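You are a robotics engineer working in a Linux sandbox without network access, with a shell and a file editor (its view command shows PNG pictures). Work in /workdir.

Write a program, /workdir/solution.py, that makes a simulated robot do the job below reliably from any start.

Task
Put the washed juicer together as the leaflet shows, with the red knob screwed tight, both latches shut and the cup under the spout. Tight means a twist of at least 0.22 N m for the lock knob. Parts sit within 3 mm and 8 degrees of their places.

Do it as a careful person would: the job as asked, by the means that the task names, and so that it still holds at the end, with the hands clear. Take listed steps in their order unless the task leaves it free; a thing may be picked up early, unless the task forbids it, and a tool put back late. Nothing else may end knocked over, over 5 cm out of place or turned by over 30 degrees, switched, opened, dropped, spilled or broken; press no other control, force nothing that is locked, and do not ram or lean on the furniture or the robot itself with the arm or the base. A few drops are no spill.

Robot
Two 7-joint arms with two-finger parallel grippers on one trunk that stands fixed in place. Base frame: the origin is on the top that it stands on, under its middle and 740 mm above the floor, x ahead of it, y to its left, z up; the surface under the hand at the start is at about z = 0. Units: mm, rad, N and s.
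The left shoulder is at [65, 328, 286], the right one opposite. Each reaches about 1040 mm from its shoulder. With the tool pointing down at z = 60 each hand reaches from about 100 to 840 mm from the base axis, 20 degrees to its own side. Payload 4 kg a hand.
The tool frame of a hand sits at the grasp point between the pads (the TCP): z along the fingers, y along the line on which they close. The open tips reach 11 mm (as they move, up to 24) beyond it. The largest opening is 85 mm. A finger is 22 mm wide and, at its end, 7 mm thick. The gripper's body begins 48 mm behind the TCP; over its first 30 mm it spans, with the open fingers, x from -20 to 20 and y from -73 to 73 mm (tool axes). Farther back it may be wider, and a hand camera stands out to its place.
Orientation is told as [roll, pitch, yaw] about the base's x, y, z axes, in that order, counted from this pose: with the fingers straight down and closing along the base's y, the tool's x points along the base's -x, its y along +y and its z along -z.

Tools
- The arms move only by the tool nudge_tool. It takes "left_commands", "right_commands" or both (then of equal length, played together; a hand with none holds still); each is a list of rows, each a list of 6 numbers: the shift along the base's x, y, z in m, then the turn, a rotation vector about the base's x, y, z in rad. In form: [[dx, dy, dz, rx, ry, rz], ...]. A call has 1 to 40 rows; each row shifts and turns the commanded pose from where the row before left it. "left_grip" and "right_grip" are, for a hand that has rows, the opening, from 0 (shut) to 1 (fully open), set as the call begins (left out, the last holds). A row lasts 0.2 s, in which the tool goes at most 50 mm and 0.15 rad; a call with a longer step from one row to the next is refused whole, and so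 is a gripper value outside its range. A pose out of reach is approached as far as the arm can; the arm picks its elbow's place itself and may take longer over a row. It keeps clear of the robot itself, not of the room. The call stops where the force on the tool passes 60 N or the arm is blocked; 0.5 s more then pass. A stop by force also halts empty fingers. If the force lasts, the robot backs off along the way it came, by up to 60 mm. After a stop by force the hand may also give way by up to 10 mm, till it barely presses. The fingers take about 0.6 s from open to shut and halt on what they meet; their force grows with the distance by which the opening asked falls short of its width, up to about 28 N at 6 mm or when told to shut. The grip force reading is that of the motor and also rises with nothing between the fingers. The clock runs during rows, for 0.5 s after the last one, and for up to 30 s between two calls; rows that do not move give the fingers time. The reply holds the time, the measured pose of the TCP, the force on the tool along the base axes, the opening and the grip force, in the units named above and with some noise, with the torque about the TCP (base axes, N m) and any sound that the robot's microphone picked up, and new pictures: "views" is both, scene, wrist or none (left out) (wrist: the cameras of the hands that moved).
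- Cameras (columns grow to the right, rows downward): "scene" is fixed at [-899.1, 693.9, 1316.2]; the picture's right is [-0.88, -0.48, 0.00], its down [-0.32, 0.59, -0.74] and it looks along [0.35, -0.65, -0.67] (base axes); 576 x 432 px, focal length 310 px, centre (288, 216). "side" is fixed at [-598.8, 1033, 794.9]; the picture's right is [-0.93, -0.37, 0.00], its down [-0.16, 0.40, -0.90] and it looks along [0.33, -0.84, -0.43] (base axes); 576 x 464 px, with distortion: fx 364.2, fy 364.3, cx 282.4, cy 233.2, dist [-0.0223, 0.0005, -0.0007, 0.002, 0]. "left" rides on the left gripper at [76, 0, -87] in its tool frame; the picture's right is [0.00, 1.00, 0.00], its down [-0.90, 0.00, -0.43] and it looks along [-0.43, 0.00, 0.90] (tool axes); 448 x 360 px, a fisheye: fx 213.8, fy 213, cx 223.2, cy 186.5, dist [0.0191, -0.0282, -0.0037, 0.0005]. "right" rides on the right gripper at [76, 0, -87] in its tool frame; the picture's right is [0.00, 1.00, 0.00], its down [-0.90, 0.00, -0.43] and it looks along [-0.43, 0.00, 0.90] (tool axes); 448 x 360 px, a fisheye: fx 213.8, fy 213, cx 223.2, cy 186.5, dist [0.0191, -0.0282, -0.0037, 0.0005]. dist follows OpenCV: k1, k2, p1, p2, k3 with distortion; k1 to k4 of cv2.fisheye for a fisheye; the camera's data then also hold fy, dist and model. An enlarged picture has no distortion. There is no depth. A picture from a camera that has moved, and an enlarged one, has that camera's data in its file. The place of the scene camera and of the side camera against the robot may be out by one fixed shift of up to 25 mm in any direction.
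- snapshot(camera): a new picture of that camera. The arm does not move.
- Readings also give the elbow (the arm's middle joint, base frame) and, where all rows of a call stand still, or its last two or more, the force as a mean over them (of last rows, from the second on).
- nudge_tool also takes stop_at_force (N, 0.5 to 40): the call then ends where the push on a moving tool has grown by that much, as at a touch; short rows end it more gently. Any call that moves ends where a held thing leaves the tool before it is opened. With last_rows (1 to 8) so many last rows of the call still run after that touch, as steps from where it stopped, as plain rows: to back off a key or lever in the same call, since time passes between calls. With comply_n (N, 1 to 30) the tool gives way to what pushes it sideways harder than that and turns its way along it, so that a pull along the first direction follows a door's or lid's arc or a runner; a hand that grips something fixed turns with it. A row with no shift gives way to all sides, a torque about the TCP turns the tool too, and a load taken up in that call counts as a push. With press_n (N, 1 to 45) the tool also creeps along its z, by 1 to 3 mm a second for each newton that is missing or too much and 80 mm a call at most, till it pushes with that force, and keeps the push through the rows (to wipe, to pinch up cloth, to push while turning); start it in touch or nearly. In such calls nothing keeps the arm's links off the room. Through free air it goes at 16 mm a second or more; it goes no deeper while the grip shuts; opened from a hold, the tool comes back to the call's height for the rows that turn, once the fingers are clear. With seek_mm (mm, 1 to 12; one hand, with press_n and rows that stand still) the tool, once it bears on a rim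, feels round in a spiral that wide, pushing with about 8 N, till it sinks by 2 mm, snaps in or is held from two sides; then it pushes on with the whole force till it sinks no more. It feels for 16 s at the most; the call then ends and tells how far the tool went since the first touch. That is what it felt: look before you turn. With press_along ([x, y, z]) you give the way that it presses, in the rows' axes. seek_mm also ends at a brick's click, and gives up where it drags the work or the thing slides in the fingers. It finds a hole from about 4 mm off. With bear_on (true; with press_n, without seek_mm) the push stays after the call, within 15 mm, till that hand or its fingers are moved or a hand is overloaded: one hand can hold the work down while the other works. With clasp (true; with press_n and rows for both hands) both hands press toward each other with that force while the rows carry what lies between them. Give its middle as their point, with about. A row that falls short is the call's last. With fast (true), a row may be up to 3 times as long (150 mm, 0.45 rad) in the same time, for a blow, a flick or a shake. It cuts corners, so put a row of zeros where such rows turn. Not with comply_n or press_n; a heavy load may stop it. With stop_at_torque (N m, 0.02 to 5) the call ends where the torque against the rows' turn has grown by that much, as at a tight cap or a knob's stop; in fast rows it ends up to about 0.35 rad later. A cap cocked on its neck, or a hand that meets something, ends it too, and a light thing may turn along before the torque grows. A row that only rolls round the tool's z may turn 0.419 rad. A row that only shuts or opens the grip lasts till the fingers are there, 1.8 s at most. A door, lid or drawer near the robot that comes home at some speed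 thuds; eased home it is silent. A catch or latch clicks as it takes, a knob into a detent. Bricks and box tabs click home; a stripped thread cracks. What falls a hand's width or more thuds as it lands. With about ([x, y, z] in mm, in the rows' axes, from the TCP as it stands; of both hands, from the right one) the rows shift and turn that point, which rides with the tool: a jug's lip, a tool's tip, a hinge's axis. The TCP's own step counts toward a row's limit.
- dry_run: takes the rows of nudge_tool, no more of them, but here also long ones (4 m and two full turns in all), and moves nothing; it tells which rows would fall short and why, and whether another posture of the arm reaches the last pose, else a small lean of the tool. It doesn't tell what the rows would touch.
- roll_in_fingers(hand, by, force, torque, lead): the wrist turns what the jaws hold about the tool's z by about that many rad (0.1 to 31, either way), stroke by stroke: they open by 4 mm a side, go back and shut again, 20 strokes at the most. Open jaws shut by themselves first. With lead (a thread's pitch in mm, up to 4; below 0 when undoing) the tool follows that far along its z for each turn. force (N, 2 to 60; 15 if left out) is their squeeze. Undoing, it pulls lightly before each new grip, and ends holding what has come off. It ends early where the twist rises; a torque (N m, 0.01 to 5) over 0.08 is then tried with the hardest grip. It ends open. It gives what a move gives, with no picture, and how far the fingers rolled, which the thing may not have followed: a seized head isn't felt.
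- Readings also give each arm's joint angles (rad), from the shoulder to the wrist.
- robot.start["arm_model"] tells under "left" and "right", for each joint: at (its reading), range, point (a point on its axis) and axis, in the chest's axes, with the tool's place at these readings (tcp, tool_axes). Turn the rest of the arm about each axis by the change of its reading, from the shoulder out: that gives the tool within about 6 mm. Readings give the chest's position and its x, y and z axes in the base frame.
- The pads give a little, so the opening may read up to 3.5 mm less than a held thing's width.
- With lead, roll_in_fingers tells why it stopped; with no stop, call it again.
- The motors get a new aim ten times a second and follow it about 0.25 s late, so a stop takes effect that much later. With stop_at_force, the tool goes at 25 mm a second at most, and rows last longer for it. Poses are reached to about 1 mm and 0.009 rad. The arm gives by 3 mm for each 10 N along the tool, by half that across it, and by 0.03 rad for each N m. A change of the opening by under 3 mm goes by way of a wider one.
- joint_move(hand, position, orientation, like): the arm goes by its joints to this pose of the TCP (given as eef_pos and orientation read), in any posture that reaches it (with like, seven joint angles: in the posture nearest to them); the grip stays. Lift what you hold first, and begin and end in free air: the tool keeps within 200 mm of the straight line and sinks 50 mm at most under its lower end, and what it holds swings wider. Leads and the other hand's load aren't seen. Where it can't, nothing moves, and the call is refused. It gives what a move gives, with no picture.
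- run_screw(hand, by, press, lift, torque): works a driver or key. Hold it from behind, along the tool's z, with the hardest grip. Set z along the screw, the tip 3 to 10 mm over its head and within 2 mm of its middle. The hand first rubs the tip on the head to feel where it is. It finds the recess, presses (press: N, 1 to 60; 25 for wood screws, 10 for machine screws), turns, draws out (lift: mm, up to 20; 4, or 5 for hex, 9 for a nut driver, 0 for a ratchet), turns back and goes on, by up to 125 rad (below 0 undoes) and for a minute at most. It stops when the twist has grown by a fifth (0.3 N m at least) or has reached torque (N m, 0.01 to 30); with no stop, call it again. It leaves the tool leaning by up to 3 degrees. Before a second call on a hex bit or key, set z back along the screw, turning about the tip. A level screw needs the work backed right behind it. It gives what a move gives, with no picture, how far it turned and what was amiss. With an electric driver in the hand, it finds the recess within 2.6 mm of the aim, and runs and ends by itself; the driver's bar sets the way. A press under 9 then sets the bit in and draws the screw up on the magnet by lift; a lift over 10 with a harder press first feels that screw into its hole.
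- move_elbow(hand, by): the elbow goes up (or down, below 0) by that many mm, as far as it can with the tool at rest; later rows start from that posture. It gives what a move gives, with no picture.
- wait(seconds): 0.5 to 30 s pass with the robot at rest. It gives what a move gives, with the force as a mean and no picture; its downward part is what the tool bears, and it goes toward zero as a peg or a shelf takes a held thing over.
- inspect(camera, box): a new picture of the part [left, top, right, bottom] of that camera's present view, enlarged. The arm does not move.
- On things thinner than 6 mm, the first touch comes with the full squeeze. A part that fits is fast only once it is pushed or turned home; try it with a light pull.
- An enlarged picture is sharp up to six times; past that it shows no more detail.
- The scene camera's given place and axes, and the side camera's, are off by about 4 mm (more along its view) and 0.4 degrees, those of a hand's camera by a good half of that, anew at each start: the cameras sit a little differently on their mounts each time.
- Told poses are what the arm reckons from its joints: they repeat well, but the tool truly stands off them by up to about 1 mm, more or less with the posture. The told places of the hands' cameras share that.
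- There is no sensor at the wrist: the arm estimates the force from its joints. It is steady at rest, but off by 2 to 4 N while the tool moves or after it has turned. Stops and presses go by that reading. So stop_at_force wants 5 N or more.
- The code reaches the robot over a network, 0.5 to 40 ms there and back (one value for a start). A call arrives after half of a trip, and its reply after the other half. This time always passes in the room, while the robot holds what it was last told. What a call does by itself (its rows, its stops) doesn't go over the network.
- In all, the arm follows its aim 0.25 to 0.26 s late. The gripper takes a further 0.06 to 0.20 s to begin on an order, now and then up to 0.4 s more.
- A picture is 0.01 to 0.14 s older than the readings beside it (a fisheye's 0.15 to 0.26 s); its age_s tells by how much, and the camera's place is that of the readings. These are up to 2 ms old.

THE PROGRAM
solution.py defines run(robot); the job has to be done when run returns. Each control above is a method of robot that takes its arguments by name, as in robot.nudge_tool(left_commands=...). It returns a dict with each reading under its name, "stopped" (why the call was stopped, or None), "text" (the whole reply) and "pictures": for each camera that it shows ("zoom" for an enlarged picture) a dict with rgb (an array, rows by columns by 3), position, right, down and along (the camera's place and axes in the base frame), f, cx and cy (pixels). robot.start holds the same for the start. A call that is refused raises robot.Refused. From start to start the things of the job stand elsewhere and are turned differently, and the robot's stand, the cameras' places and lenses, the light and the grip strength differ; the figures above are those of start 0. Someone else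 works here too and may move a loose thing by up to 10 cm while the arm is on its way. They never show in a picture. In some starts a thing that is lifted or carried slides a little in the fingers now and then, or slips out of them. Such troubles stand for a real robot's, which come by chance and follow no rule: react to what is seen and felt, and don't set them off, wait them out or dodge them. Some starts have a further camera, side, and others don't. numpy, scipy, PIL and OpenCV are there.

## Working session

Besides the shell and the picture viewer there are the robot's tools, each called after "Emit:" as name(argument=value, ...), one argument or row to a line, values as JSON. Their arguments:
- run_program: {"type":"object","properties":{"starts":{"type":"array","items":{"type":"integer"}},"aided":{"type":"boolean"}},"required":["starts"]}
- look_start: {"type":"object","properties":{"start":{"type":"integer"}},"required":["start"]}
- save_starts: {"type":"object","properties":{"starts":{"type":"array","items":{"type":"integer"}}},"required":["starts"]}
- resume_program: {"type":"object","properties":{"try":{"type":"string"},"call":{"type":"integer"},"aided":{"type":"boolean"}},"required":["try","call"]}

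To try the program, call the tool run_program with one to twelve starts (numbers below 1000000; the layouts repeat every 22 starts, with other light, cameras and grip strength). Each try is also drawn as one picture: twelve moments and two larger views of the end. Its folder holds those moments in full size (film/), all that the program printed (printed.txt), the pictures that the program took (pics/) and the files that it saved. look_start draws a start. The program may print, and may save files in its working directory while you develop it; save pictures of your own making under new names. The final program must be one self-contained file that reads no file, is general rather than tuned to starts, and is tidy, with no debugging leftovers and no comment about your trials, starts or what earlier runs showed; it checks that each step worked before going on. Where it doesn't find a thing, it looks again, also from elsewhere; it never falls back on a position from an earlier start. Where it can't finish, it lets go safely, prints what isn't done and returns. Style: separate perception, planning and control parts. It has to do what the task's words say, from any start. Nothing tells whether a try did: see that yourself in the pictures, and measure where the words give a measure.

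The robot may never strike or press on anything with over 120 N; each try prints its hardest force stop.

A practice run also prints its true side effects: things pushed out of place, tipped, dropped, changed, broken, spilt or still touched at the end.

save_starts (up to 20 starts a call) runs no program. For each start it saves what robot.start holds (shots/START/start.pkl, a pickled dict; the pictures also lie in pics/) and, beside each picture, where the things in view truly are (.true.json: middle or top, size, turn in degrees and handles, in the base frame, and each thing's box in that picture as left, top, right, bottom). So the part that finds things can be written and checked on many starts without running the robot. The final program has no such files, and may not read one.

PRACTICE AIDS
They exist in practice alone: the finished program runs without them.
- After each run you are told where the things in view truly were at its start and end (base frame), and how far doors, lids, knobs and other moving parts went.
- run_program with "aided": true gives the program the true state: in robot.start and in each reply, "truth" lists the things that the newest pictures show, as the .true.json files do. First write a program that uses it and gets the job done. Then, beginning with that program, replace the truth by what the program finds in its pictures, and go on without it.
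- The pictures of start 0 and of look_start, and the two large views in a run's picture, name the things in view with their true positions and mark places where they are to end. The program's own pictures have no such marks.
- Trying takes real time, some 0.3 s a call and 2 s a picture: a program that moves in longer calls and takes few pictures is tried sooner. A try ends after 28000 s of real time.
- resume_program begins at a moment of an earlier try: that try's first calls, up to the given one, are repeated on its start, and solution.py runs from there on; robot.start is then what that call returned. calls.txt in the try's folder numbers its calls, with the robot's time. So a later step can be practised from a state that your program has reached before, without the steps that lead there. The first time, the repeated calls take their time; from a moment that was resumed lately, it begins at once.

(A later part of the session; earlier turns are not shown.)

```bash
cd /workdir; cat src/c_models.py src/e_search.py
```

```text
from b_shapes import *

# ======================================================================================
# Models: the gripper, the fixed surroundings and the parts of the juicer
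# ======================================================================================

FULL_OPENING = 85.0
PAD_HALF_WIDTH = 11.0


def finger_reach(opening):
    """How far the fingertips stand beyond the TCP."""
    return math.sqrt(57.15 ** 2 - (opening / 2 - 5.5) ** 2) - 32.6


@functools.lru_cache(maxsize=None)
def hand_boxes(opening):
    """The half of the hand on the tool's +y side, as poses and half sizes of boxes."""
    half, tip = opening / 2, finger_reach(opening)
    elbow = (55 + 7 * min(opening / 40, 1), -67 - 24 * opening / FULL_OPENING)

    def block(x, y, z):
        return shift(*np.mean([x, y, z], 1)), np.ptp([x, y, z], axis=1) / 2

    def link(a, b, half_width, half_thickness):
        along = np.subtract(b, a)
        pose = shift(0, *np.add(a, b) / 2) @ turn(x=-math.atan2(*along))
        return pose, (half_width, half_thickness, np.linalg.norm(along) / 2 + half_thickness / 2)

    boxes = [block((-11, 11), (half, half + 7), (tip - 38, tip)),
             block((-7.5, 7.5), (half + 7, half + 13), (tip - 42, tip - 6.5)),
             link((half + 6, tip - 43), (half + 27, tip - 50), 14, 6),
             link((13, -81), (half + 7.6, tip - 46), 19, 6.5),
             link((half + 25.5, tip - 50), elbow, 13.5, 7),
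             link((30, -100), elbow, 13, 9),
             block((-17, 17), (0, 30), (-70, -49)),
             block((-30, 30), (0, 42), (-100, -70)),
             block((-40, 40), (0, 42), (-135, -100)),
             block((-55, -30), (0, 16), (-126, -85)),
             block((35, 102), (0, 17), (-135, -83)),
             block((30, 86), (0, 47), (-180, -131)),
             block((-46, 46), (0, 46), (-355, -131))]
    return np.array([pose for pose, _ in boxes]), np.array([size for _, size in boxes], float)


@functools.lru_cache(maxsize=None)
def hand_shape(opening, boxes=None, margin=0.0):
    """The hand in the tool's frame, or only so many of its boxes from the fingertips on."""
    mirror = np.diag([1.0, -1, 1, 1])
    return functools.reduce(Shape.__add__, (Shape.box(*np.outer(size + margin, (-1, 1))).moved(side @ pose @ side)
                                            for pose, size in list(zip(*hand_boxes(opening)))[:boxes]
                                            for side in (np.eye(4), mirror)))


MAST = (Shape.lathe([(51, 0), (51, 62)]) + Shape.box((-110, 72), (-28, 28), (60, 107))
        + Shape.lathe([(19, 100), (19, 800)]))
ARM_FOOT = Shape.lathe([(48, 0), (48, 200), (62, 250), (62, 345)]) + Shape.box((-72, 0), (-38, 38), (0, 95))
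TABLE_FRONT = -110.0

Grasp = collections.namedtuple("Grasp", "tool width spare cost fits", defaults=[True])
LEANS = np.radians([0, 10, -10, 20, -20, 30, -30, 42, -42])
ALL_ROUND = np.radians(np.arange(0, 360, 15))


def pinches(centre, closing, width, bite, floor, spare=26.0, cost=0.0, leans=LEANS, along=-UP):
    """Grasps that close on `centre`, with the tips up to `bite` beyond it and never below `floor`.

    The part's own shape lets the fingers open by `spare` more than its `width`.
    """
    out = []
    for side, lean in itertools.product((1, -1), leans):
        lean *= side
        aside = np.clip(lean * 17, -6, 6) if centre[2] - floor < bite + 4 else 0.0
        depth = min(bite, (centre[2] - floor - (PAD_HALF_WIDTH - abs(aside)) * abs(math.sin(lean))) / math.cos(lean))
        tool = tool_frame(centre, along, side * np.asarray(closing, float)) @ turn(y=lean)
        tool = tool @ shift(aside, 0, depth - finger_reach(width))
        out.append(Grasp(tool, width, min(spare, FULL_OPENING - width), cost + (lean / 0.45) ** 2))
    return out


def across(height, width, bite, floor, angles=ALL_ROUND[:12], **more):
    """Grasps across the axis of a part that stands on it."""
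    return [g for a in angles for g in pinches((0, 0, height), polar(1, a), width, bite, floor, **more)]


def makeshift(grasps):
    """The grasps, marked as good for moving the part on the table but not for fitting it."""
    return [grasp._replace(fits=False) for grasp in grasps]


def waist(height, width, bite, angles=ALL_ROUND[:12]):
    """Ways to pinch a round part across its axis, each as a centre, a closing line, a width and a bite."""
    return [((0, 0, height), polar(1, a), width, bite) for a in angles]


Rest = collections.namedtuple("Rest", "pose shape period")


def rests_of(shape, period):
    """The ways in which a shape can stay on the table: upright, and as it lies once it has tipped over."""
    weight, rests = shape.centre_of_weight(), [Rest(np.eye(4), shape, period)]
    for quarter in range(1 if period < math.pi else 4):
        tilts = rot(np.outer(np.radians(np.arange(200)), polar(1, (quarter + 1) * math.pi / 2)))
        height = ((weight - shape.triangles.reshape(-1, 3)) @ tilts[:, 2].T).max(0)
        for k in range(40, 170 if quarter else 181):
            if height[k] == height[k - 15:k + 16].min() < min(height[k - 15:k].max(), height[k:k + 16].max()) - 0.5:
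                pose = frame(UP * height[k], tilts[k]) @ shift(*-weight)
                rests.append(Rest(pose, shape.moved(pose), period if k == 180 else 2 * math.pi))
    return rests


GREY, GREEN, RED, ORANGE = (0.005, 0.02), (-0.11, 0.15), (0.33, 0.02), (0.32, 0.1)


class Part:
    """A loose part. Its origin is at the middle of its foot; `seat` is its place in the frame of its `mate`.

    period: the turn after which it fits again, 0 for a round part
    hover, mouth: from how high it comes to its seat, and how far from home it begins to fit closely
    thread: how far it goes in by screwing
    play: how far it may stay out of its seat along x, y and z if it is not home
    push: the force that presses it home
    squeeze: by how much the fingers close past its width
    waists: where it can be pinched when it has fallen over (see `waist`)
    twins: turns about its middle after which it looks nearly the same
    key: the few edges that tell how it is turned, if it looks round otherwise (see `Shape.showing`)
    tint, badge: its colour (see View.tint), and the shape of a green mark on its top
    """

    def __init__(self, name, shape, grasps=(), mate=None, seat=(0, 0, 0), period=2 * math.pi, hover=0.0, mouth=0.0,
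                 thread=0.0, play=(0.8, 0.8, 5), push=12.0, squeeze=FULL_OPENING, waists=(), twins=(), key=None,
                 tint=GREY, badge=None):
        self.name, self.shape, self.grasps, self.mate = name, shape, list(grasps), mate
        self.seat, self.period, self.hover, self.mouth, self.thread = shift(*seat), period, hover, mouth, thread
        self.play, self.push, self.squeeze, self.tint, self.badge = np.array(play, float), push, squeeze, tint, badge
        corners = shape.triangles.reshape(-1, 3)
        self.middle = (corners.min(0) + corners.max(0)) / 2
        self.radius = np.linalg.norm(corners - self.middle, axis=1).max()
        self.height = corners[:, 2].max()
        self.box = self.middle + CUBE_CORNERS * (corners.max(0) - self.middle)
        self.waists, self.rests, self.key = waists, rests_of(shape, period), key and shape.showing(key)
        self.twins = [shift(*self.middle) @ twin @ shift(*-self.middle) for twin in twins]

    def look_alikes(self, pose, upset=False):
        """The pose and those that look nearly the same: upright or resting likewise, or all if the part may be `upset`."""
        return [pose] + [other for other in (pose @ twin for twin in self.twins)
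                         if upset or is_upright(other) or np.allclose(other[2], pose[2], atol=0.1)]

    def turns(self):
        """The turns about its axis that leave it looking the same."""
        return np.arange(0, 2 * math.pi - 0.01, self.period) if self.period else ALL_ROUND


def motor_shape():
    def wall(radius):
        corner = polar(radius, np.linspace(-math.acos(42 / radius), 0, 9))[:, :2] - (0, 80)
        return np.vstack([corner, stadium(radius, 80)[:SIDES // 2 + 1], corner[::-1] * (-1, 1)])

    deck = Shape.prism(np.vstack([wall(69.5), [(-42, -80), (42, -80)]]), 9, 95).showing(
        lambda x, y, z: (np.abs(x) < 42.1) & (y < -79))
    shaft = Shape.loft([ring(hexagon(12), 112), ring(hexagon(12), 128.4), ring(hexagon(9.6), 130)])
    return (deck + Shape.prism(np.vstack([wall(72), wall(69.5)[::-1]]), 5, 100).showing(lambda x, y, z: z > 6)
            + Shape.lathe([(72, 5), (72, 9)], 80).showing(lambda x, y, z: (z < 6) | ((np.abs(x) < 42) & (y < 0)))
            + Shape.lathe([(20, 94), (20, 112.7), (18, 114.7)]) + shaft + Shape.lathe([(3.9, 125), (3.9, 143), (2.9, 144)])
            + Shape.lathe([(36, 0), (36, 11), (33, 11), (33, 8)]).moved(shift(COASTER))
            + Shape.box((-88, 88), (-87, -49), (43, 57)).plain() + Shape.box((-14, 14), (60, 79), (28, 52)).plain())


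def bowl_shape():
    wall = Shape.lathe([(68, 0), (68, 8), (72, 8), (72, 45), (69.8, 45), (69.8, 6.3), (65, 6.3), (65, 0)], 80, hollow=True)
    well = Shape.lathe([(58.7, 0), (58.7, 20.5), (56, 20.5), (56, 3), (20.9, 3), (20.9, 0)], hollow=True)
    spout = Shape.lathe([(11, 71), (11, 84.5), (8, 84.5), (8, 107), (7, 108)]).moved(shift(z=20) @ turn(y=math.pi / 2))
    return (wall.showing(lambda x, y, z: (z > 7) | (np.hypot(x, y - np.clip(y, -80, 0)) > 66))
            + well.showing(lambda x, y, z: (z > 2) | (np.hypot(x, y) < 30))
            + Shape.box((-30, 30), (-131.8, -85), (2.9, 3)).showing(lambda x, y, z: z > 2.95)
            + spout.showing(lambda x, y, z: x > 72) + Shape.lathe([(66, 0.5), (66, 1.5)], 80).plain())


def cover_shape():
    dome = [(54.5 + 17.5 * math.cos(a), 15 + 24.5 * math.sin(a)) for a in np.linspace(0, 1.5, 7)]
    chute = Shape.lathe([(29.1, 32), (29.1, 64), (26.5, 64), (26.5, 80), (23.4, 80), (23.4, 32)], hollow=True, clear=True)
    lug = Shape.box((69.3, 80), (-80, -56), (6, 15.5))
    return (Shape.lathe([(67, 0), (67, 5.9), (71.9, 6)] + dome, 80, clear=True, smooth=True)
            + chute.showing(lambda x, y, z: (z > 33) | (np.hypot(x, y) < 25)) + lug + lug.moved(shift(-149.3)))


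def cup_shape():
    rim = [(28.35 + 1.17 * math.cos(a), 79.5 + 1.17 * math.sin(a)) for a in np.linspace(-1.57, 4.19, 12)]
    floor = Shape.lathe([(23, 2.9), (23, 3)], clear=True).showing(lambda x, y, z: z > 2.95)
    return Shape.lathe([(23.1, 0), (28.5, 79)], clear=True, smooth=True) + floor + Shape.lathe(rim, hollow=True, smooth=True)


def drawer_shape():
    outer, inner = rounded(39.45, 31.7, 4.6), rounded(36.95, 29.2, 2.1)
    return (Shape.loft([ring(outer, 1.9), ring(outer, 78.3), ring(inner, 78.3), ring(inner, 3)], clear=True)
            + Shape.prism(inner, 0, 1.9, clear=True).plain() + Shape.pebble((0, -44.2, 48.4), (23.3, 26.4, 15.8), 2.5))


def coupling_shape():
    flange, outer, top, hole = stadium(19.6), *(hexagon(flats, SIDES) for flats in (24.2, 21.6, 13))
    return Shape.loft([ring(flange, 0), ring(flange, 4), ring(outer, 4), ring(outer, 14.5), ring(top, 16),
                       ring(hole, 16), ring(hole, 0)], hollow=True)


def basket_shape():
    profile = [(31.5, 0), (31.5, 2), (51.4, 34), (54.4, 34), (54.4, 38), (50.4, 38), (50.4, 34), (30, 3), (18.1, 3), (18.1, 12)]
    hole = hexagon(25.5, SIDES)
    return Shape.loft([ring(stadium(r), z) for r, z in profile] + [ring(hole, 12), ring(hole, 0)], hollow=True)


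def tip_shape():
    outlet, bore = (Shape.lathe([(radius, -0.01), (radius, 1)]).showing(lambda x, y, z: z < 0) for radius in (4.9, 8.35))
    return (Shape.pebble((0, 0, 12.6), (33, 25, 25.2), 4.3) + ARROW + outlet.moved(shift(7.9))
            + bore.moved(shift(-16.5, 0, 12.6) @ turn(y=math.pi / 2)))


def knob_shape():
    return Shape.lathe([(4.27, 16), (4.27, 1), (5.3, 0), (12.9, 0), (13.9, 1), (13.9, 21), (12.9, 22), (5.1, 22), (5.1, 21.5)])


COASTER = 107.0
HEX = math.pi / 3
X, Y = np.eye(3)[:2]
FLIP = turn(y=math.pi)
ARROW = Shape.prism([(-5, -4.75), (7.9, 0), (-5, 4.75)], 24, 25.21).showing(lambda x, y, z: z > 25)
MOTOR = Part("motor unit", motor_shape())
DRAWER = Part("pulp drawer", drawer_shape(),
              pinches((0, -51, 48), (1, 0, 0), 24, 7, 20, leans=np.radians([20, 30, 42, 55]))
              + pinches((0, -30.7, 68), (0, 1, 0), 2.5, 10, 57.5, cost=0.2)
              + across(70, 64, 12, 58, angles=[math.pi / 2], cost=0.2)
              + [g for side in (1, -1) for g in pinches((38.5 * side, 0, 68), (1, 0, 0), 2.5, 12, 50, cost=0.4)],
              MOTOR, (0, -112.6, 9.7), hover=100, play=(1.5, 5, 0.5), push=8, tint=GREEN,
              twins=[turn(y=k * math.pi / 2) for k in (1, 2, 3)],
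              waists=[((x, 0, 14), Y, 64, 10) for x in (-26, 0, 26)] + [((0, 18, z), X, 79.6, 10) for z in (20, 58)]
              + [((0, -50, 48), X, 24, 8)])
CUP = Part("cup", cup_shape(), across(72, 55.4, 12, 50), MOTOR, (COASTER, 0, 8), period=0, hover=110, mouth=6,
           play=(4, 4, 0.5), push=0, squeeze=2.8, waists=waist(30, 49.5, 9) + waist(14, 47.5, 9), tint=None)
BOWL = Part("bowl", bowl_shape(),
            pinches((0, -57.3, 13), (0, 1, 0), 3, 9, 5) + pinches((-70.9, -40, 33), (1, 0, 0), 2.5, 14, 12, 13, cost=1.5),
            MOTOR, (0, 0, 95), hover=65, mouth=21, waists=[((0, -51.4, 1.5), Y, 67, 8)], tint=GREEN)
TIP = Part("spout tip", tip_shape(),
           pinches((0, 0, 12.6), (0, 1, 0), 25, 9, 3) + pinches((0, 0, 12.6), (1, 0, 0), 33, 9, 3, cost=0.2)
           + makeshift(across(12.6, 37.8, 9, 3, angles=np.radians([34, -34, 46, -46]), cost=3)),
           BOWL, (101, 0, 7.5), hover=60, mouth=24, play=(5, 0.8, 0.8), badge=ARROW,
           waists=[((0, 0, 12.6), closing, width, 4) for closing, width in ((X, 33), (Y, 25), (UP, 25.2))],
           twins=[turn(z=end) @ turn(x=k * math.pi / 2) for end in (math.pi, 0) for k in range(4) if end or k])
COLLAR = Part("seal collar", Shape.lathe([(28, 0), (28, 9), (25.1, 15), (20.7, 15), (20.7, 1.5), (22.2, 0)], hollow=True),
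              across(6, 56, 5, 1.8), MOTOR, (0, 0, 98), period=0, hover=62, mouth=18, waists=waist(4, 56, 4),
              twins=[FLIP], tint=ORANGE)
COUPLING = Part("coupling", coupling_shape(), across(10, 24.2, 5, 5.5, angles=np.arange(3) * HEX),
                MOTOR, (0, 0, 114), period=HEX, hover=45, mouth=16, waists=waist(2, 39.2, 4))
BASKET = Part("basket", basket_shape(), across(8, 36.2, 4, 4.5, spare=5.5, leans=LEANS[:5], cost=-2)
              + makeshift(g for a in ALL_ROUND for g in pinches(polar(50.5, a, 32), polar(1, a, -0.66), 5, 16, 8, cost=4,
                                                                along=-polar(0.66, a, 1), leans=LEANS[:5])),
              COUPLING, (0, 0, 4), period=HEX, hover=42, mouth=13, push=0, waists=waist(1, 63, 1.5),
              key=lambda x, y, z: np.hypot(x, y) < 16)
KNOB = Part("lock knob", knob_shape(),
            across(13, 28, 9, 3, leans=LEANS[:1]) + makeshift(across(13, 28, 9, 3, leans=LEANS[1:])),
            MOTOR, (0, 0, 130), period=0, hover=42, mouth=7, thread=7.5, push=5, waists=waist(8, 28, 5), twins=[FLIP],
< truncated lines 260-276 >
...bble((-2.6, 0, 105.7), (13.2, 26, 9), 1.5)
         + Shape.pebble((7, 0, 107), (8, 26, 6.2), 1.5))
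LATCH_HEAD = (10.8, 0, 109)
LATCH_OPEN = math.radians(30)


def latch_pose(side, angle):
    """The latch on the motor unit's +x (side 1) or -x side (side -1), standing off by `angle`."""
    return shift(0, -68, 50) @ turn(z=0 if side > 0 else math.pi) @ shift(83) @ turn(y=angle)
from d_vision import *

# ======================================================================================
# Perception, part 2: finding a shape near where it is expected
# ======================================================================================


def grid(counts):
    return np.stack(np.meshgrid(*(np.arange(-n, n + 1) for n in counts), indexing="ij"), -1).astype(float)


def likely_poses(views, shape, pose, span, swing, others, about, keep=3):
    """The poses that suit the views best, within `span` mm and `swing` rad in the x-y plane of `about`."""
    traces = [t for t in (Trace(v, shape, pose, others, 5.0, 90) for v in views) if len(t)]
    if not traces:
        return []
    held = inverse(about) @ pose
    lever = max(np.linalg.norm(apply(held, t.points)[:, :2], axis=1).mean() for t in traces)
    pixel = min(t.view.scale(apply(pose, t.points.mean(0))) for t in traces)

    def poses(moves):
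        out = np.tile(np.eye(4), (len(moves), 1, 1))
        out[:, :3, :3], out[:, :2, 3] = axis_turns(2, moves[:, 2] / lever), moves[:, :2]
        return about @ out @ held

    def merit(moves, step):
        chunks = np.array_split(moves, len(moves) // 400 + 1)
        return np.concatenate([sum(t.response(poses(chunk), round(0.45 * step / pixel, 1)).sum(-1) for t in traces)
                               for chunk in chunks])

    step = max(span / 7, swing * lever / 10, 3 * pixel)
    moves = grid([math.ceil(span / step)] * 2 + [math.ceil(swing * lever / step)]) * step
    merits = merit(moves.reshape(-1, 3), step).reshape(moves.shape[:-1])
    peaks = merits == ndimage.maximum_filter(merits, 3)
    best = moves[peaks][np.argsort(-merits[peaks])[:keep]]
    while step > 3 * pixel:
        step /= 2
        around = grid((2, 2, 2 if swing else 0)).reshape(-1, 3) * step
        best = [move + around[merit(move + around, step).argmax()] for move in best]
    return list(poses(np.array(best)))


Finding = collections.namedtuple("Finding", "pose score points")
CERTAIN, SURE, LIKELY, DOUBTFUL, FAINT = 0.85, 0.7, 0.52, 0.4, 0.3
STANDING = (5, 5, 0.7, 0.004, 0.004, 0.1)
LYING = (5, 5, 1.0, 0.025, 0.025, 0.1)
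IN_FINGERS = (2.5, 2.5, 0.6, 0.02, 0.03, 0.08)
TWISTED = (2.0, 1.0, 1.5, 0.03, 0.04, 0.06)


def locate(views, shape, pose, span, swing, loose, others=None, about=None, enough=SURE):
    """The best fit of the shape around `pose`; see `likely_poses` and `fit`."""
    about = pose if about is None else about
    best = Finding(pose, 0.0, 0)
    for start in likely_poses(views, shape, pose, span, swing, others, about):
        if best.score < enough and (not best.points or gap(start, best.pose)[0] > 1.0):
            found = fit(views, shape, start, loose, others, about=start @ inverse(pose) @ about)
            best = max(best, Finding(found, *agreement(views, shape, found, others)), key=lambda finding: finding.score)
    return best


# ======================================================================================
# Perception, part 3: finding things anywhere on the table
# ======================================================================================

CELL = 2.5
LEVEL = 8.0


def level_edges(view, known):
    """The view's edges as they would run on a level plane, times their weight, and that weight."""
    field = view.field(0)
    angle = np.arctan2(field[..., 1], field[..., 0]) / 2
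    u, v = ((np.indices(view.size[::-1])[::-1] - view.centre[:, None, None]) / view.f).astype(np.float32)
    axes = view.pose[:3, :3].astype(np.float32)
    across = np.dstack([np.cos(angle), np.sin(angle), -u * np.cos(angle) - v * np.sin(angle)]) @ axes[:2].T
    doubled = 2 * np.arctan2(across[..., 1], across[..., 0])
    steepness = -(axes[2, 0] * u + axes[2, 1] * v + axes[2, 2]) / np.sqrt(1 + u * u + v * v)
    weight = np.clip(steepness - 0.3, 0, 1) ** 2 * (1 - cv2.dilate(view.covered(np.concatenate([known, view.blockers])), None, iterations=3))
    blur = CELL * view.f / view.eye[2]
    strength = np.hypot(field[..., 0], field[..., 1]) * weight * math.sqrt(1 + blur * blur / 2.5)
    return cv2.GaussianBlur(np.dstack([strength * np.cos(doubled), strength * np.sin(doubled), weight]), (0, 0), blur)


@functools.lru_cache(maxsize=None)
def top_edges(shape):
    """Points on the edges that show from above, and the way that each runs."""
    corners = shape.triangles.reshape(-1, 3)
    reach = np.abs(corners[:, :2]).max() * 1.4
    above = View(dict(rgb=np.zeros((200, 200, 3), np.uint8), f=100 * 1500 / reach, cx=100, cy=100,
                      position=(0, 0, 1500), right=(1, 0, 0), down=(0, -1, 0), along=(0, 0, -1)))
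    trace = Trace(above, shape, np.eye(4), step=0.5, most=5000)
    keep = np.flatnonzero(np.abs(trace.along[:, 2]) < 0.85)
    keep = keep[np.linspace(0, len(keep) - 1, 110).astype(int)]
    return trace.points[keep], np.arctan2(trace.along[keep, 1], trace.along[keep, 0])


class Overview:
    """The edges of many views, laid on level planes over a patch of the table, with known things left out."""

    def __init__(self, views, low, high, known):
        self.views, self.low = views, np.array(low, float)
        self.count = np.ceil((np.array(high) - low) / CELL).astype(int)
        self.layers = [(view, level_edges(view, known)) for view in views]
        self._levels = {}

    def level(self, number):
        """The two halves of the edge field on one level, each indexed by x and y."""
        if number not in self._levels:
            plane = np.array([[0, CELL, self.low[0]], [CELL, 0, self.low[1]], [0, 0, number * LEVEL], [0, 0, 1]])
            total = np.zeros((*self.count, 3), np.float32)
            for view, layer in self.layers:
                lens = np.array([[view.f, 0, view.centre[0]], [0, view.f, view.centre[1]], [0, 0, 1]])
                total += cv2.warpPerspective(layer, lens @ inverse(view.pose)[:3] @ plane, tuple(self.count[::-1]),
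                                             flags=cv2.INTER_LINEAR | cv2.WARP_INVERSE_MAP)
            self._levels[number] = np.moveaxis(total[..., :2] / (total[..., 2:] + 0.05), -1, 0).astype(np.float16, order="C")
        return self._levels[number].astype(np.float32)

    def candidates(self, shape, period, most, yaws=None):
        """The upright poses at which the shape's edges are borne out best."""
        points, headings = top_edges(shape)
        lever = np.linalg.norm(points[:, :2], axis=1).mean()
        stride = 2 if lever > 55 else 1
        if yaws is None:
            yaws = np.linspace(0, period, math.ceil(period * lever / (1.6 * CELL * stride)) or 1, endpoint=False)
        pad = int(np.linalg.norm(points[:, :2], axis=1).max() / CELL / stride) + 2
        numbers = np.round(points[:, 2] / LEVEL).astype(int)
        numbers = np.where(numbers > 18, numbers // 4 * 4 + 1, numbers)
        fields = {n: [np.pad(cv2.blur(plane, (stride * 2 - 1,) * 2)[::stride, ::stride], pad) for plane in self.level(n)]
                  for n in set(numbers)}
        rows, columns = -(-self.count // stride)
        best, best_yaw = np.full((rows, columns), -np.inf, np.float32), np.zeros((rows, columns), np.float32)
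        for yaw in yaws:
            total = np.zeros_like(best)
            cells = np.round(apply(turn(z=yaw), points)[:, :2] / CELL / stride).astype(int) + pad
            for (i, j), number, heading in zip(cells, numbers, 2 * (headings + yaw)):
                for plane, share in zip(fields[number], (-math.cos(heading), -math.sin(heading))):
                    cv2.scaleAdd(plane[i:i + rows, j:j + columns], share, total, total)
            best_yaw[total > best] = yaw
            best = np.maximum(best, total)
        peaks = np.argwhere(best == ndimage.maximum_filter(best, int(lever / CELL / stride) + 3))
        peaks = peaks[np.argsort(-best[tuple(peaks.T)])[:most]]
        return np.array([upright(*(self.low + peak * CELL * stride), 0, best_yaw[tuple(peak)]) for peak in peaks])

    def clutter(self, known):
        """Points on low things that no known footprint accounts for."""
        busy = (cv2.blur((np.hypot(*self.level(1)) > 0.75).astype(np.float32), (5, 5)) > 0.35).astype(np.uint8)
        explained = np.zeros_like(busy)
        for outline in known:
            cv2.fillConvexPoly(explained, ((outline - self.low) / CELL).astype(np.int32)[..., ::-1].copy(), 1)
        busy[cv2.dilate(explained, None, iterations=9) > 0] = 0
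        spots = self.low + 2 * CELL * np.argwhere(busy[::2, ::2])
        return np.concatenate([ring(spots, z) for z in (4, 14, 24)])


def unlikeness(seen, tint):
    """0 to 1: how far a colour is from the tint, which may show paler or deeper."""
    off = np.linalg.norm(seen - np.outer(np.linspace(0.7, 2.7, 21), tint), axis=1).min()
    return 1 - math.exp(-(off / 0.11) ** 2)


def locate_resting(view, part, pose, span, others):
    """The best fit of a part that may have slid and turned on the table."""
    turns = bool(part.period) or math.sin(tilt_of(pose)) > 0.3
    swing = min(span * 1.3 / part.radius, 0.3) if turns else 0
    loose = np.multiply(STANDING if is_upright(pose) else LYING, (1, 1, 1, 1, 1, turns))
    return locate([view], part.shape, pose, span, swing, loose, others, shift(*apply(pose, part.middle)[:2]))


def tinted(view, part, found):
    """The finding, with a lower score if its colour is wrong or its badge looks no greener than the rest."""
    body = None if part.tint is None else view.tint(part.shape.solid(found.pose))
    if body is None:
        return found
    unlike = unlikeness(body, part.tint)
    if part.badge is not None and unit(view.eye - found.pose[:3, 3]) @ found.pose[:3, 2] > 0.3:
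        badge = view.tint(part.badge.solid(found.pose))
        unlike = max(unlike, 0.5 if badge is None else min(1 - (body[0] - badge[0]) / 0.03, 1))
    return found._replace(score=found.score * (1 - 0.5 * unlike))


def evidence(found):
    """How many more points speak for a finding than against it; in doubt, a part is taken to stand upright."""
    return (2 * found.score - 1 + 0.15 * is_upright(found.pose)) * found.points


def keyed(view, part, pose, others):
    """The pose, turned about the part's axis to where the view bears out its key."""
    if part.key is None or not is_upright(pose):
        return pose
    poses = [pose @ turn(z=angle) for angle in np.linspace(-part.period / 2, part.period / 2, 21)]
    best = max(poses, key=lambda option: Trace(view, part.key, option, others, 2.0).response(option, 1.0).sum())
    return fit([view], part.key, best, (0, 0, 0, 0, 0, 0.05), others, (3, 2))


def recognise(views, part, start, others):
    """Fits the part around `start` in each view by itself, as cameras may disagree, and pools what they tell."""
    middle = apply(start, part.middle)
    views = [view for view in views if view.inside(view.project(middle), -0.3 * part.radius / view.scale(middle))]
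    findings = [tinted(view, part, locate_resting(view, part, start, 9, others)) for view in views]
    skin = part.shape.skin(8.0)
    samples = [apply(f.pose, skin[::len(skin) // 80 + 1]) for f in findings]
    shown = [(view.inside(view.project(spots)) & ~view.hidden(spots, others)).mean() for view, spots in zip(views, samples)]
    weights = [f.score ** 3 * f.points * share ** 3 for f, share in zip(findings, shown)]
    points = sum(f.points for f in findings)
    if not sum(weights):
        return Finding(start, 0.0, points)
    x, y, change, score = np.average([(*f.pose[:2, 3], yaw_of(f.pose @ inverse(start)), f.score) for f in findings], 0, weights)
    trust = points / (points + 6) * min(0.5 + sum(shown), 1)
    return Finding(frame((x, y, start[2, 3]), rot(UP * change) @ start[:3, :3]), score * trust, points)


def footprint(shape, pose):
    return cv2.convexHull(apply(pose, shape.triangles.reshape(-1, 3))[:, :2].astype(np.float32))


def search(overview, part, rest, things, plausible, yaws=None):
    """The likeliest place of the part in that rest among the known things; `plausible` rates poses from 0 to 1."""
    solids = np.concatenate([shape.solid(pose) for shape, pose in things])
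    taken = [footprint(shape, pose) for shape, pose in things if shape not in (LATCH, MOTOR.shape, MAST)]
    best, tries = Finding(None, LIKELY - 0.03, 0), max(6, round(750 / part.radius))
    starts = overview.candidates(rest.shape, rest.period, 80, yaws) @ rest.pose
    for start in sorted(starts, key=lambda pose: plausible(pose) < 0.82):
        middle = apply(start, part.middle)
        vacant = all(cv2.pointPolygonTest(outline, middle[:2].tolist(), True) < -10 for outline in taken)
        if tries and vacant and best.score < min(SURE, plausible(start)):
            near = np.linalg.norm(solids[:, 0, :2] - middle[:2], axis=1) < part.radius + 330
            found = max((recognise(overview.views, part, pose, solids[near]) for pose in part.look_alikes(start)),
                        key=lambda finding: finding.score)
            found = found._replace(score=found.score * plausible(start))
            best = found if found.score > best.score + 0.03 else best
            tries -= 1
    return best


def locate_held(view, part, pose, tool):
    """The best fit of a part in the fingers, where it may have slid, swung or twisted; a wide swing needs good evidence."""
    pads = tool @ turn(x=math.pi / 2)
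    unmoved = fit([view], part.shape, pose, IN_FINGERS, reaches=(12, 8, 5, 3, 2, 1.5), about=pads)
    best = Finding(unmoved, *agreement([view], part.shape, unmoved))
    for span, swing, about, loose in ((5, 0.1, pads, IN_FINGERS), (3, 0.14, tool, TWISTED), (16, 0.55, pads, IN_FINGERS)):
        if best.score < CERTAIN:
            start = best.pose if best.score > DOUBTFUL and about is tool else pose
            again = locate([view], part.shape, start, span, swing, loose, about=about, enough=CERTAIN)
            best = again if again.score > best.score + 0.03 + 0.3 * gap(again.pose, best.pose)[1] else best
    return best


def locate_seated(views, part, seat, others):
    """The best fit of a part at its seat, or short of it on the way in."""
    loose = (*part.play, 0.03, 0.03, 0.04 if part.period else 0)
    way_out = np.eye(3)[part.play.argmax()] * (-1 if part is DRAWER else 1)
    best = Finding(seat, 0.0, 0)
    for short in (0, 4, 8, 13, 19):
        if best.score < CERTAIN:
            pose = fit(views, part.shape, seat @ shift(*short * way_out), loose, others, (7, 4, 2.5, 1.5))
            found = Finding(pose, *agreement(views, part.shape, pose, others))
            best = found if found.score > best.score + 0.04 else best
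    return best
```

```bash
cd /workdir; cat src/g_control.py src/h_arms.py; cat tools/x7.py tools/x1.py tools/x6.py
```

```text
from f_planning import *

# ======================================================================================
# Control, part 1: one hand
# ======================================================================================

ROWS_PER_CALL = 40
STILL = [0.0] * 6
LEAST_HOLD = 3.0
Load = collections.namedtuple("Load", "part pose grasp")


class Mishap(Exception):
    """Something did not go as planned; another try may work."""


class Stopped(Mishap):
    """A hand met something on its way."""

    def __init__(self, hand):
        super().__init__(f"the {hand.name} hand met something")


class Lost(Exception):
    """The job cannot be finished."""


def rows_along(poses, step, spin):
    """Rows through the poses, of up to `step` mm and `spin` rad each, that start and end gently."""
    marks = np.cumsum([0] + [max(distance / step, angle / spin, 1e-9) for distance, angle in map(gap, poses, poses[1:])])
    shares = np.ones(1) if marks[-1] <= 1 else np.r_[0.5, np.ones(math.ceil(marks[-1]) - 1), 0.5]
    places = np.interp(np.cumsum(shares) / shares.sum() * marks[-1], marks, np.arange(len(poses)))
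    index = np.minimum(places.astype(int), len(poses) - 2)
    stops = [poses[0]] + [between(poses[k], poses[k + 1], place - k) for k, place in zip(index, places)]
    return [[*map(float, (b[:3, 3] - a[:3, 3]) / 1000), *map(float, rotvec(b[:3, :3] @ a[:3, :3].T))]
            for a, b in zip(stops, stops[1:])]


class Hand:
    """One arm with its gripper and its camera."""

    def __init__(self, robot, name):
        self.robot, self.name = robot, name
        self.load = None
        self.mount, self.calibrated = np.eye(4), False
        self.read(robot.start)
        self.lens = robot.start["pictures"][name]
        self.camera = inverse(self.tool) @ camera_pose(self.lens)

    def read(self, reply):
        own = {key[len(self.name) + 1:]: value for key, value in reply.items() if key.startswith(self.name + "_")}
        self.tool = frame(own["eef_pos"], Rotation.from_euler("xyz", own["orientation"]).as_matrix() @ TOOL_DOWN)
        self.posture, self.elbow = np.array(own["joint angles"]), np.array(own["elbow"])
        self.width, self.grip_force, self.force = own["width"], own["grip_force"], np.array(own["contact_force"])
        self.stopped, self.heard = reply.get("stopped") or "", str(reply.get("heard") or "")
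        if self.load is not None and ("left the tool" in self.stopped or self.width < self.load.grasp.width / 3):
            part, self.load = self.load.part, None
            raise Mishap(f"the {part.name} slipped out of the fingers")

    def nudge(self, rows, opening=None, **options):
        if opening is not None:
            options[f"{self.name}_grip"] = float(np.clip(opening / FULL_OPENING, 0, 1))
        self.read(self.robot.nudge_tool(**{f"{self.name}_commands": rows}, **options))

    def grip(self, opening):
        self.nudge([STILL], opening)

    def clasp(self, width, squeeze):
        """Shuts the fingers by `squeeze` past the width of a thing, and by a little more if that gives no hold."""
        self.grip(width - squeeze)
        if self.grip_force < LEAST_HOLD:
            self.grip(width - squeeze - 3.1)

    def follow(self, poses, step=42.0, spin=0.135, opening=None, **options):
        """Runs through the poses; tells whether nothing stopped the hand."""
        rows = rows_along([self.tool, *poses], step, spin)
        for k in range(0, len(rows), ROWS_PER_CALL):
            self.nudge(rows[k:k + ROWS_PER_CALL], None if k else opening, **options)
            if self.stopped:
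                return False
        return True

    def go(self, pose, step=25.0, within=0.45, **options):
        """Moves straight to the pose and corrects what is left over."""
        for _ in range(3):
            distance, angle = gap(self.tool, pose)
            if distance < within and angle < within / 60:
                break
            if not self.follow([pose], step, 0.11, **options):
                raise Stopped(self)
        if gap(self.tool, pose)[0] > 4:
            raise Mishap(f"the {self.name} hand falls short of its aim")

    def swing(self, pose, posture):
        """Moves by the joints; tells whether the robot found a way."""
        orientation = Rotation.from_matrix(pose[:3, :3] @ TOOL_DOWN).as_euler("xyz")
        try:
            self.read(self.robot.joint_move(hand=self.name, position=pose[:3, 3].tolist(),
                                            orientation=orientation.tolist(), like=posture.tolist()))
        except self.robot.Refused:
            return False
        if self.stopped:
            raise Stopped(self)
        return True

    def press(self, direction, force, rows=5, **options):
        self.nudge([STILL] * rows, press_n=force, press_along=unit(direction).tolist(), **options)

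    def roll(self, by, torque, lead):
        """Turns what is between the fingers, stroke by stroke; tells by how much."""
        reply = self.robot.roll_in_fingers(hand=self.name, by=by, force=15, torque=torque, lead=lead)
        self.read(reply)
        return abs(reply["fingers rolled"])

    def holding_at(self, pose):
        """The tool's pose that puts its load at `pose`."""
        return pose @ inverse(self.load.pose)

    def picture(self, middle, half):
        """An enlarged view of the square about `middle`, both given as tangents from the camera's axis."""
        along = np.linspace(-half, half, 9)
        sides = middle + np.array([[(-half, t) for t in along], [(t, -half) for t in along],
                                   [(half, t) for t in along], [(t, half) for t in along]])
        off_axis = np.arctan(np.linalg.norm(sides, axis=-1, keepdims=True))
        bent = off_axis * np.polyval([*self.lens["dist"][::-1], 1], off_axis ** 2)
        pixels = unit(sides) * bent * (self.lens["f"], self.lens["fy"]) + (self.lens["cx"], self.lens["cy"])
        size = np.array(self.lens["rgb"].shape[1::-1])
        low = np.clip((pixels[0, :, 0].max(), pixels[1, :, 1].max()), 4, size - 28)
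        high = np.clip((pixels[2, :, 0].min(), pixels[3, :, 1].min()), low + 24, size - 4)
        reply = self.robot.inspect(camera=self.name, box=np.r_[low, high].round().astype(int).tolist())
        fingers = hand_shape(round(min(self.width, FULL_OPENING)), 8, 0.8).solid(self.tool)
        return View(reply["pictures"]["zoom"], self.mount, fingers)

    def look(self, points, margin):
        """An enlarged view of the points and of all within `margin` of them."""
        local = apply(inverse(self.tool @ self.camera @ self.mount), np.reshape(points, (-1, 3)))
        local = (local[:, None] + margin * np.vstack([np.eye(3), -np.eye(3)])).reshape(-1, 3)
        tangents = np.clip(local[:, :2] / np.maximum(local[:, 2:], 20), (-1.3, -1.15), (1.3, 0.9))
        return self.picture((tangents.min(0) + tangents.max(0)) / 2, max(np.ptp(tangents, axis=0).max() / 2, 0.1))
from g_control import *

# ======================================================================================
# Control, part 2: moving both arms about
# ======================================================================================

BERTHS = (20, 12, 6)


def note(*words):
    pass


class Arms:
    """Both hands. One works at a time, while the other waits aside."""

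    def __init__(self, robot):
        self.hands = {name: Hand(robot, name) for name in HANDS}
        self.scene = Scene({name: Arm(robot.start, name) for name in HANDS})
        self.scene.idle = {name: self.balls(hand) for name, hand in self.hands.items()}

    @property
    def busy(self):
        return self.hands.get(self.scene.busy)

    def balls(self, hand):
        return self.scene.arms[hand.name].balls(hand.tool, hand.elbow)

    def use(self, name):
        """Gives the table over to one hand."""
        if self.scene.busy not in (None, name):
            self.park(self.busy)
        self.scene.busy = name
        return self.hands[name]

    def park(self, hand):
        rest = self.scene.rest_pose(hand.name)
        if gap(hand.tool, rest)[0] > 5:
            self.travel(hand, rest)
        self.scene.idle[hand.name] = self.scene.rest_balls(hand.name)

    def hold_still(self, hand):
        """Leaves a hand where it is, with its load, for the other to work round; gives that other hand."""
        shape = hand_shape(round(hand.width))
        self.scene.things["still hand"] = (shape if hand.load is None else shape + hand.load.part.shape.moved(hand.load.pose), hand.tool)
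        self.scene.idle[hand.name] = self.balls(hand)
        self.scene.busy = other_hand(hand.name)
        return self.busy

    def leave_alone(self, hand):
        """Parks a hand that has been working at the other one, which then has the table to itself."""
        staying = self.hands[other_hand(hand.name)]
        try:
            self.park(self.hold_still(staying))
        finally:
            self.scene.idle[hand.name] = self.balls(hand)
            self.scene.busy = staying.name
            del self.scene.things["still hand"]

    def travel(self, hand, goal, opening=None, onward=()):
        """Takes the hand, with what it holds, through free air to the goal, from where it is to go `onward`."""
        last_posture = self.scene.posture_before(hand.name, [goal, *onward])
        if last_posture is None:
            raise Mishap(f"the {hand.name} hand cannot reach its goal")
        load = None if hand.load is None else apply(hand.load.pose, hand.load.part.shape.skin(8.0))
        for berth in BERTHS:
            transit = Transit(self.scene, hand.name, hand.tool, goal, hand.width, load, berth)
            way = transit.way(hand.posture, last_posture)
            if way:
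                break
        else:
            self.swing_over(hand, goal, last_posture)
        note("berth", berth) if berth < 20 else None
        self.advance(hand, transit, way or [])
        if opening is not None and abs(opening - hand.width) > 1.5:
            hand.grip(opening)
        hand.go(goal, within=2.0)

    def advance(self, hand, transit, way):
        """Goes along the way by the joints as far as they can run straight, else by rows.

        Where the robot refuses a joint move, it might make the next by a detour; so the rest goes by rows.
        """
        while way:
            count = next((k for k in range(len(way), 0, -1) if transit.runs_straight((hand.tool, hand.posture), way[k - 1])), 0)
            if not count or not hand.swing(*way[count - 1]):
                count = len(way) if count else 3
                note("by rows", count)
                if not hand.follow([tool for tool, _ in way[:count]], 32, 0.11):
                    raise Stopped(hand)
            way = way[count:]

    def unwind(self, hand, angle):
        """Rolls the tool in place till the last joint is about back at `angle`, which also brings the elbow back."""
        roll = self.scene.arms[hand.name].signs[6] * (angle - hand.posture[6])
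        if abs(roll) > 0.5:
            hand.follow([hand.tool @ turn(z=share * roll) for share in (0.35, 0.7, 1)])

    def swing_over(self, hand, goal, posture):
        """Goes high above everything, where no lower way is found."""
        note("NO WAY; swinging")
        start, end = (shift(z=max(0, 360 - pose[2, 3])) @ pose for pose in (hand.tool, goal))
        hand.follow([start], 30)
        above = self.scene.posture_before(hand.name, [end, goal])
        if not hand.swing(end, posture if above is None else above):
            raise Mishap(f"the {hand.name} hand finds no way")
        hand.follow([goal], 30)
# practice only: ways of letting the tip go
def roll_of(hand,seat):
    v=hand.look(apply(seat,TIP.box),6); best=Finding(seat,0,0)
    for a in (0,-.12,.12):
        s=seat@shift(*TIP.middle)@turn(x=a)@shift(*-TIP.middle)
        if best.score<.85:
            f=locate([v],TIP.shape,s,3,0,(2,2,.8,.08,.02,.03),about=s@shift(*TIP.middle))
            best=max(best,f,key=lambda f:f.score)
    return math.degrees(rotvec((inverse(seat)@best.pose)[:3,:3])[0]),best.score
def watch(hand,seat,tag,n=6):
    out=[]
    for k in range(n):
        if k: hand.nudge([STILL]*(1+k%3)) if k<n-1 else hand.robot.wait(seconds=8)
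        r,s=roll_of(hand,seat); out.append(f"{r:.1f}/{DEV.truth['spout tip']['tilt']}"+('' if s>.7 else '?'))
    note('RESULT',tag,' '.join(out))
def experiment(job):
    hand=job.arms.hands['right']; tool=hand.tool.copy()
    hand.robot.inspect(camera='right',box=[180,150,270,250])
    seat=upright(410.1,-302.8,102.6,math.radians(-85.6)); inward=-seat[:3,0]
    def away():
        hand.follow([shift(z=25)@tool],10); hand.follow([shift(z=55)@tool],25)
    def A(): hand.grip(41)
    def B(): hand.nudge([STILL]*5,comply_n=1); hand.grip(41)
    def C():
        hand.grip(20); hand.grip(23.2); note('w',hand.width,hand.grip_force); hand.grip(26.4); note('w',hand.width,hand.grip_force); hand.grip(41)
    def D():
        hand.follow([shift(*-inward*1.5)@hand.tool],1); hand.grip(22); note('w',hand.width,hand.grip_force,hand.force); hand.grip(28); hand.grip(41)
    def E():
        hand.grip(22.5); note('w',hand.width,hand.grip_force); hand.follow([shift(z=14)@hand.tool],2); hand.grip(41)
    first=True
    for rep in range(3):
        for style in (A,B,C,D):
            if not first:
                hand.go(tool@shift(z=-20),within=1); hand.go(tool,5,.5); hand.grip(0); hand.press(inward,12)
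            first=False
            note('held',hand.force,DEV.truth['spout tip']['tilt'])
            style(); away(); watch(hand,seat,style.__name__)
def run(robot): dev_run(robot,experiment)
def run(robot): dev_run(robot,Job.work)
# practice only: lets chosen parts go on their first lift or carry
_s=start_number(); RNG=np.random.default_rng(_s)
TO_DROP={PARTS[(_s+k)%11]:('lift' if RNG.random()<.35 else 'way') for k in (0,4,7)}
def let_fall(hand,poses,step):
    part=hand.load.part; del TO_DROP[part]; at=(hand.tool@hand.load.pose)[:3,3]; hand.load=None
    hand.nudge(rows_along([hand.tool,*poses],step,.1)[:4],min(85,hand.width+(25 if part is not BASKET else 6))); hand.nudge([STILL]*6)
    hand.robot.snapshot(camera=hand.name); hand.robot.snapshot(camera='scene')
    t=DEV.truth[TRUE_NAME[part.name][0]]; note('DROP',part,'from',at,'to',t['centre'],'tilt',t['tilt'],'age',DEV.calls-t['call'])
    raise Mishap(f'the {part.name} was dropped')
_advance=Arms.advance
def advance(self,hand,transit,way):
    if hand.load is not None and hand.load.part in TO_DROP and len(way)>8:
        k=int(RNG.integers(1,len(way)-5)); _advance(self,hand,transit,way[:k]); let_fall(hand,[t for t,_ in way[k:]],28)
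    _advance(self,hand,transit,way)
Arms.advance=advance
_seize=Job.seize
def seize(self,hand,part,grasp,tool):
    _seize(self,hand,part,grasp,tool)
    if TO_DROP.get(part)=='lift':
        hand.follow([shift(z=RNG.uniform(10,60))@hand.tool],18); let_fall(hand,[shift(z=55)@hand.tool],18)
Job.seize=seize
def run(robot): dev_run(robot,Job.work)
```

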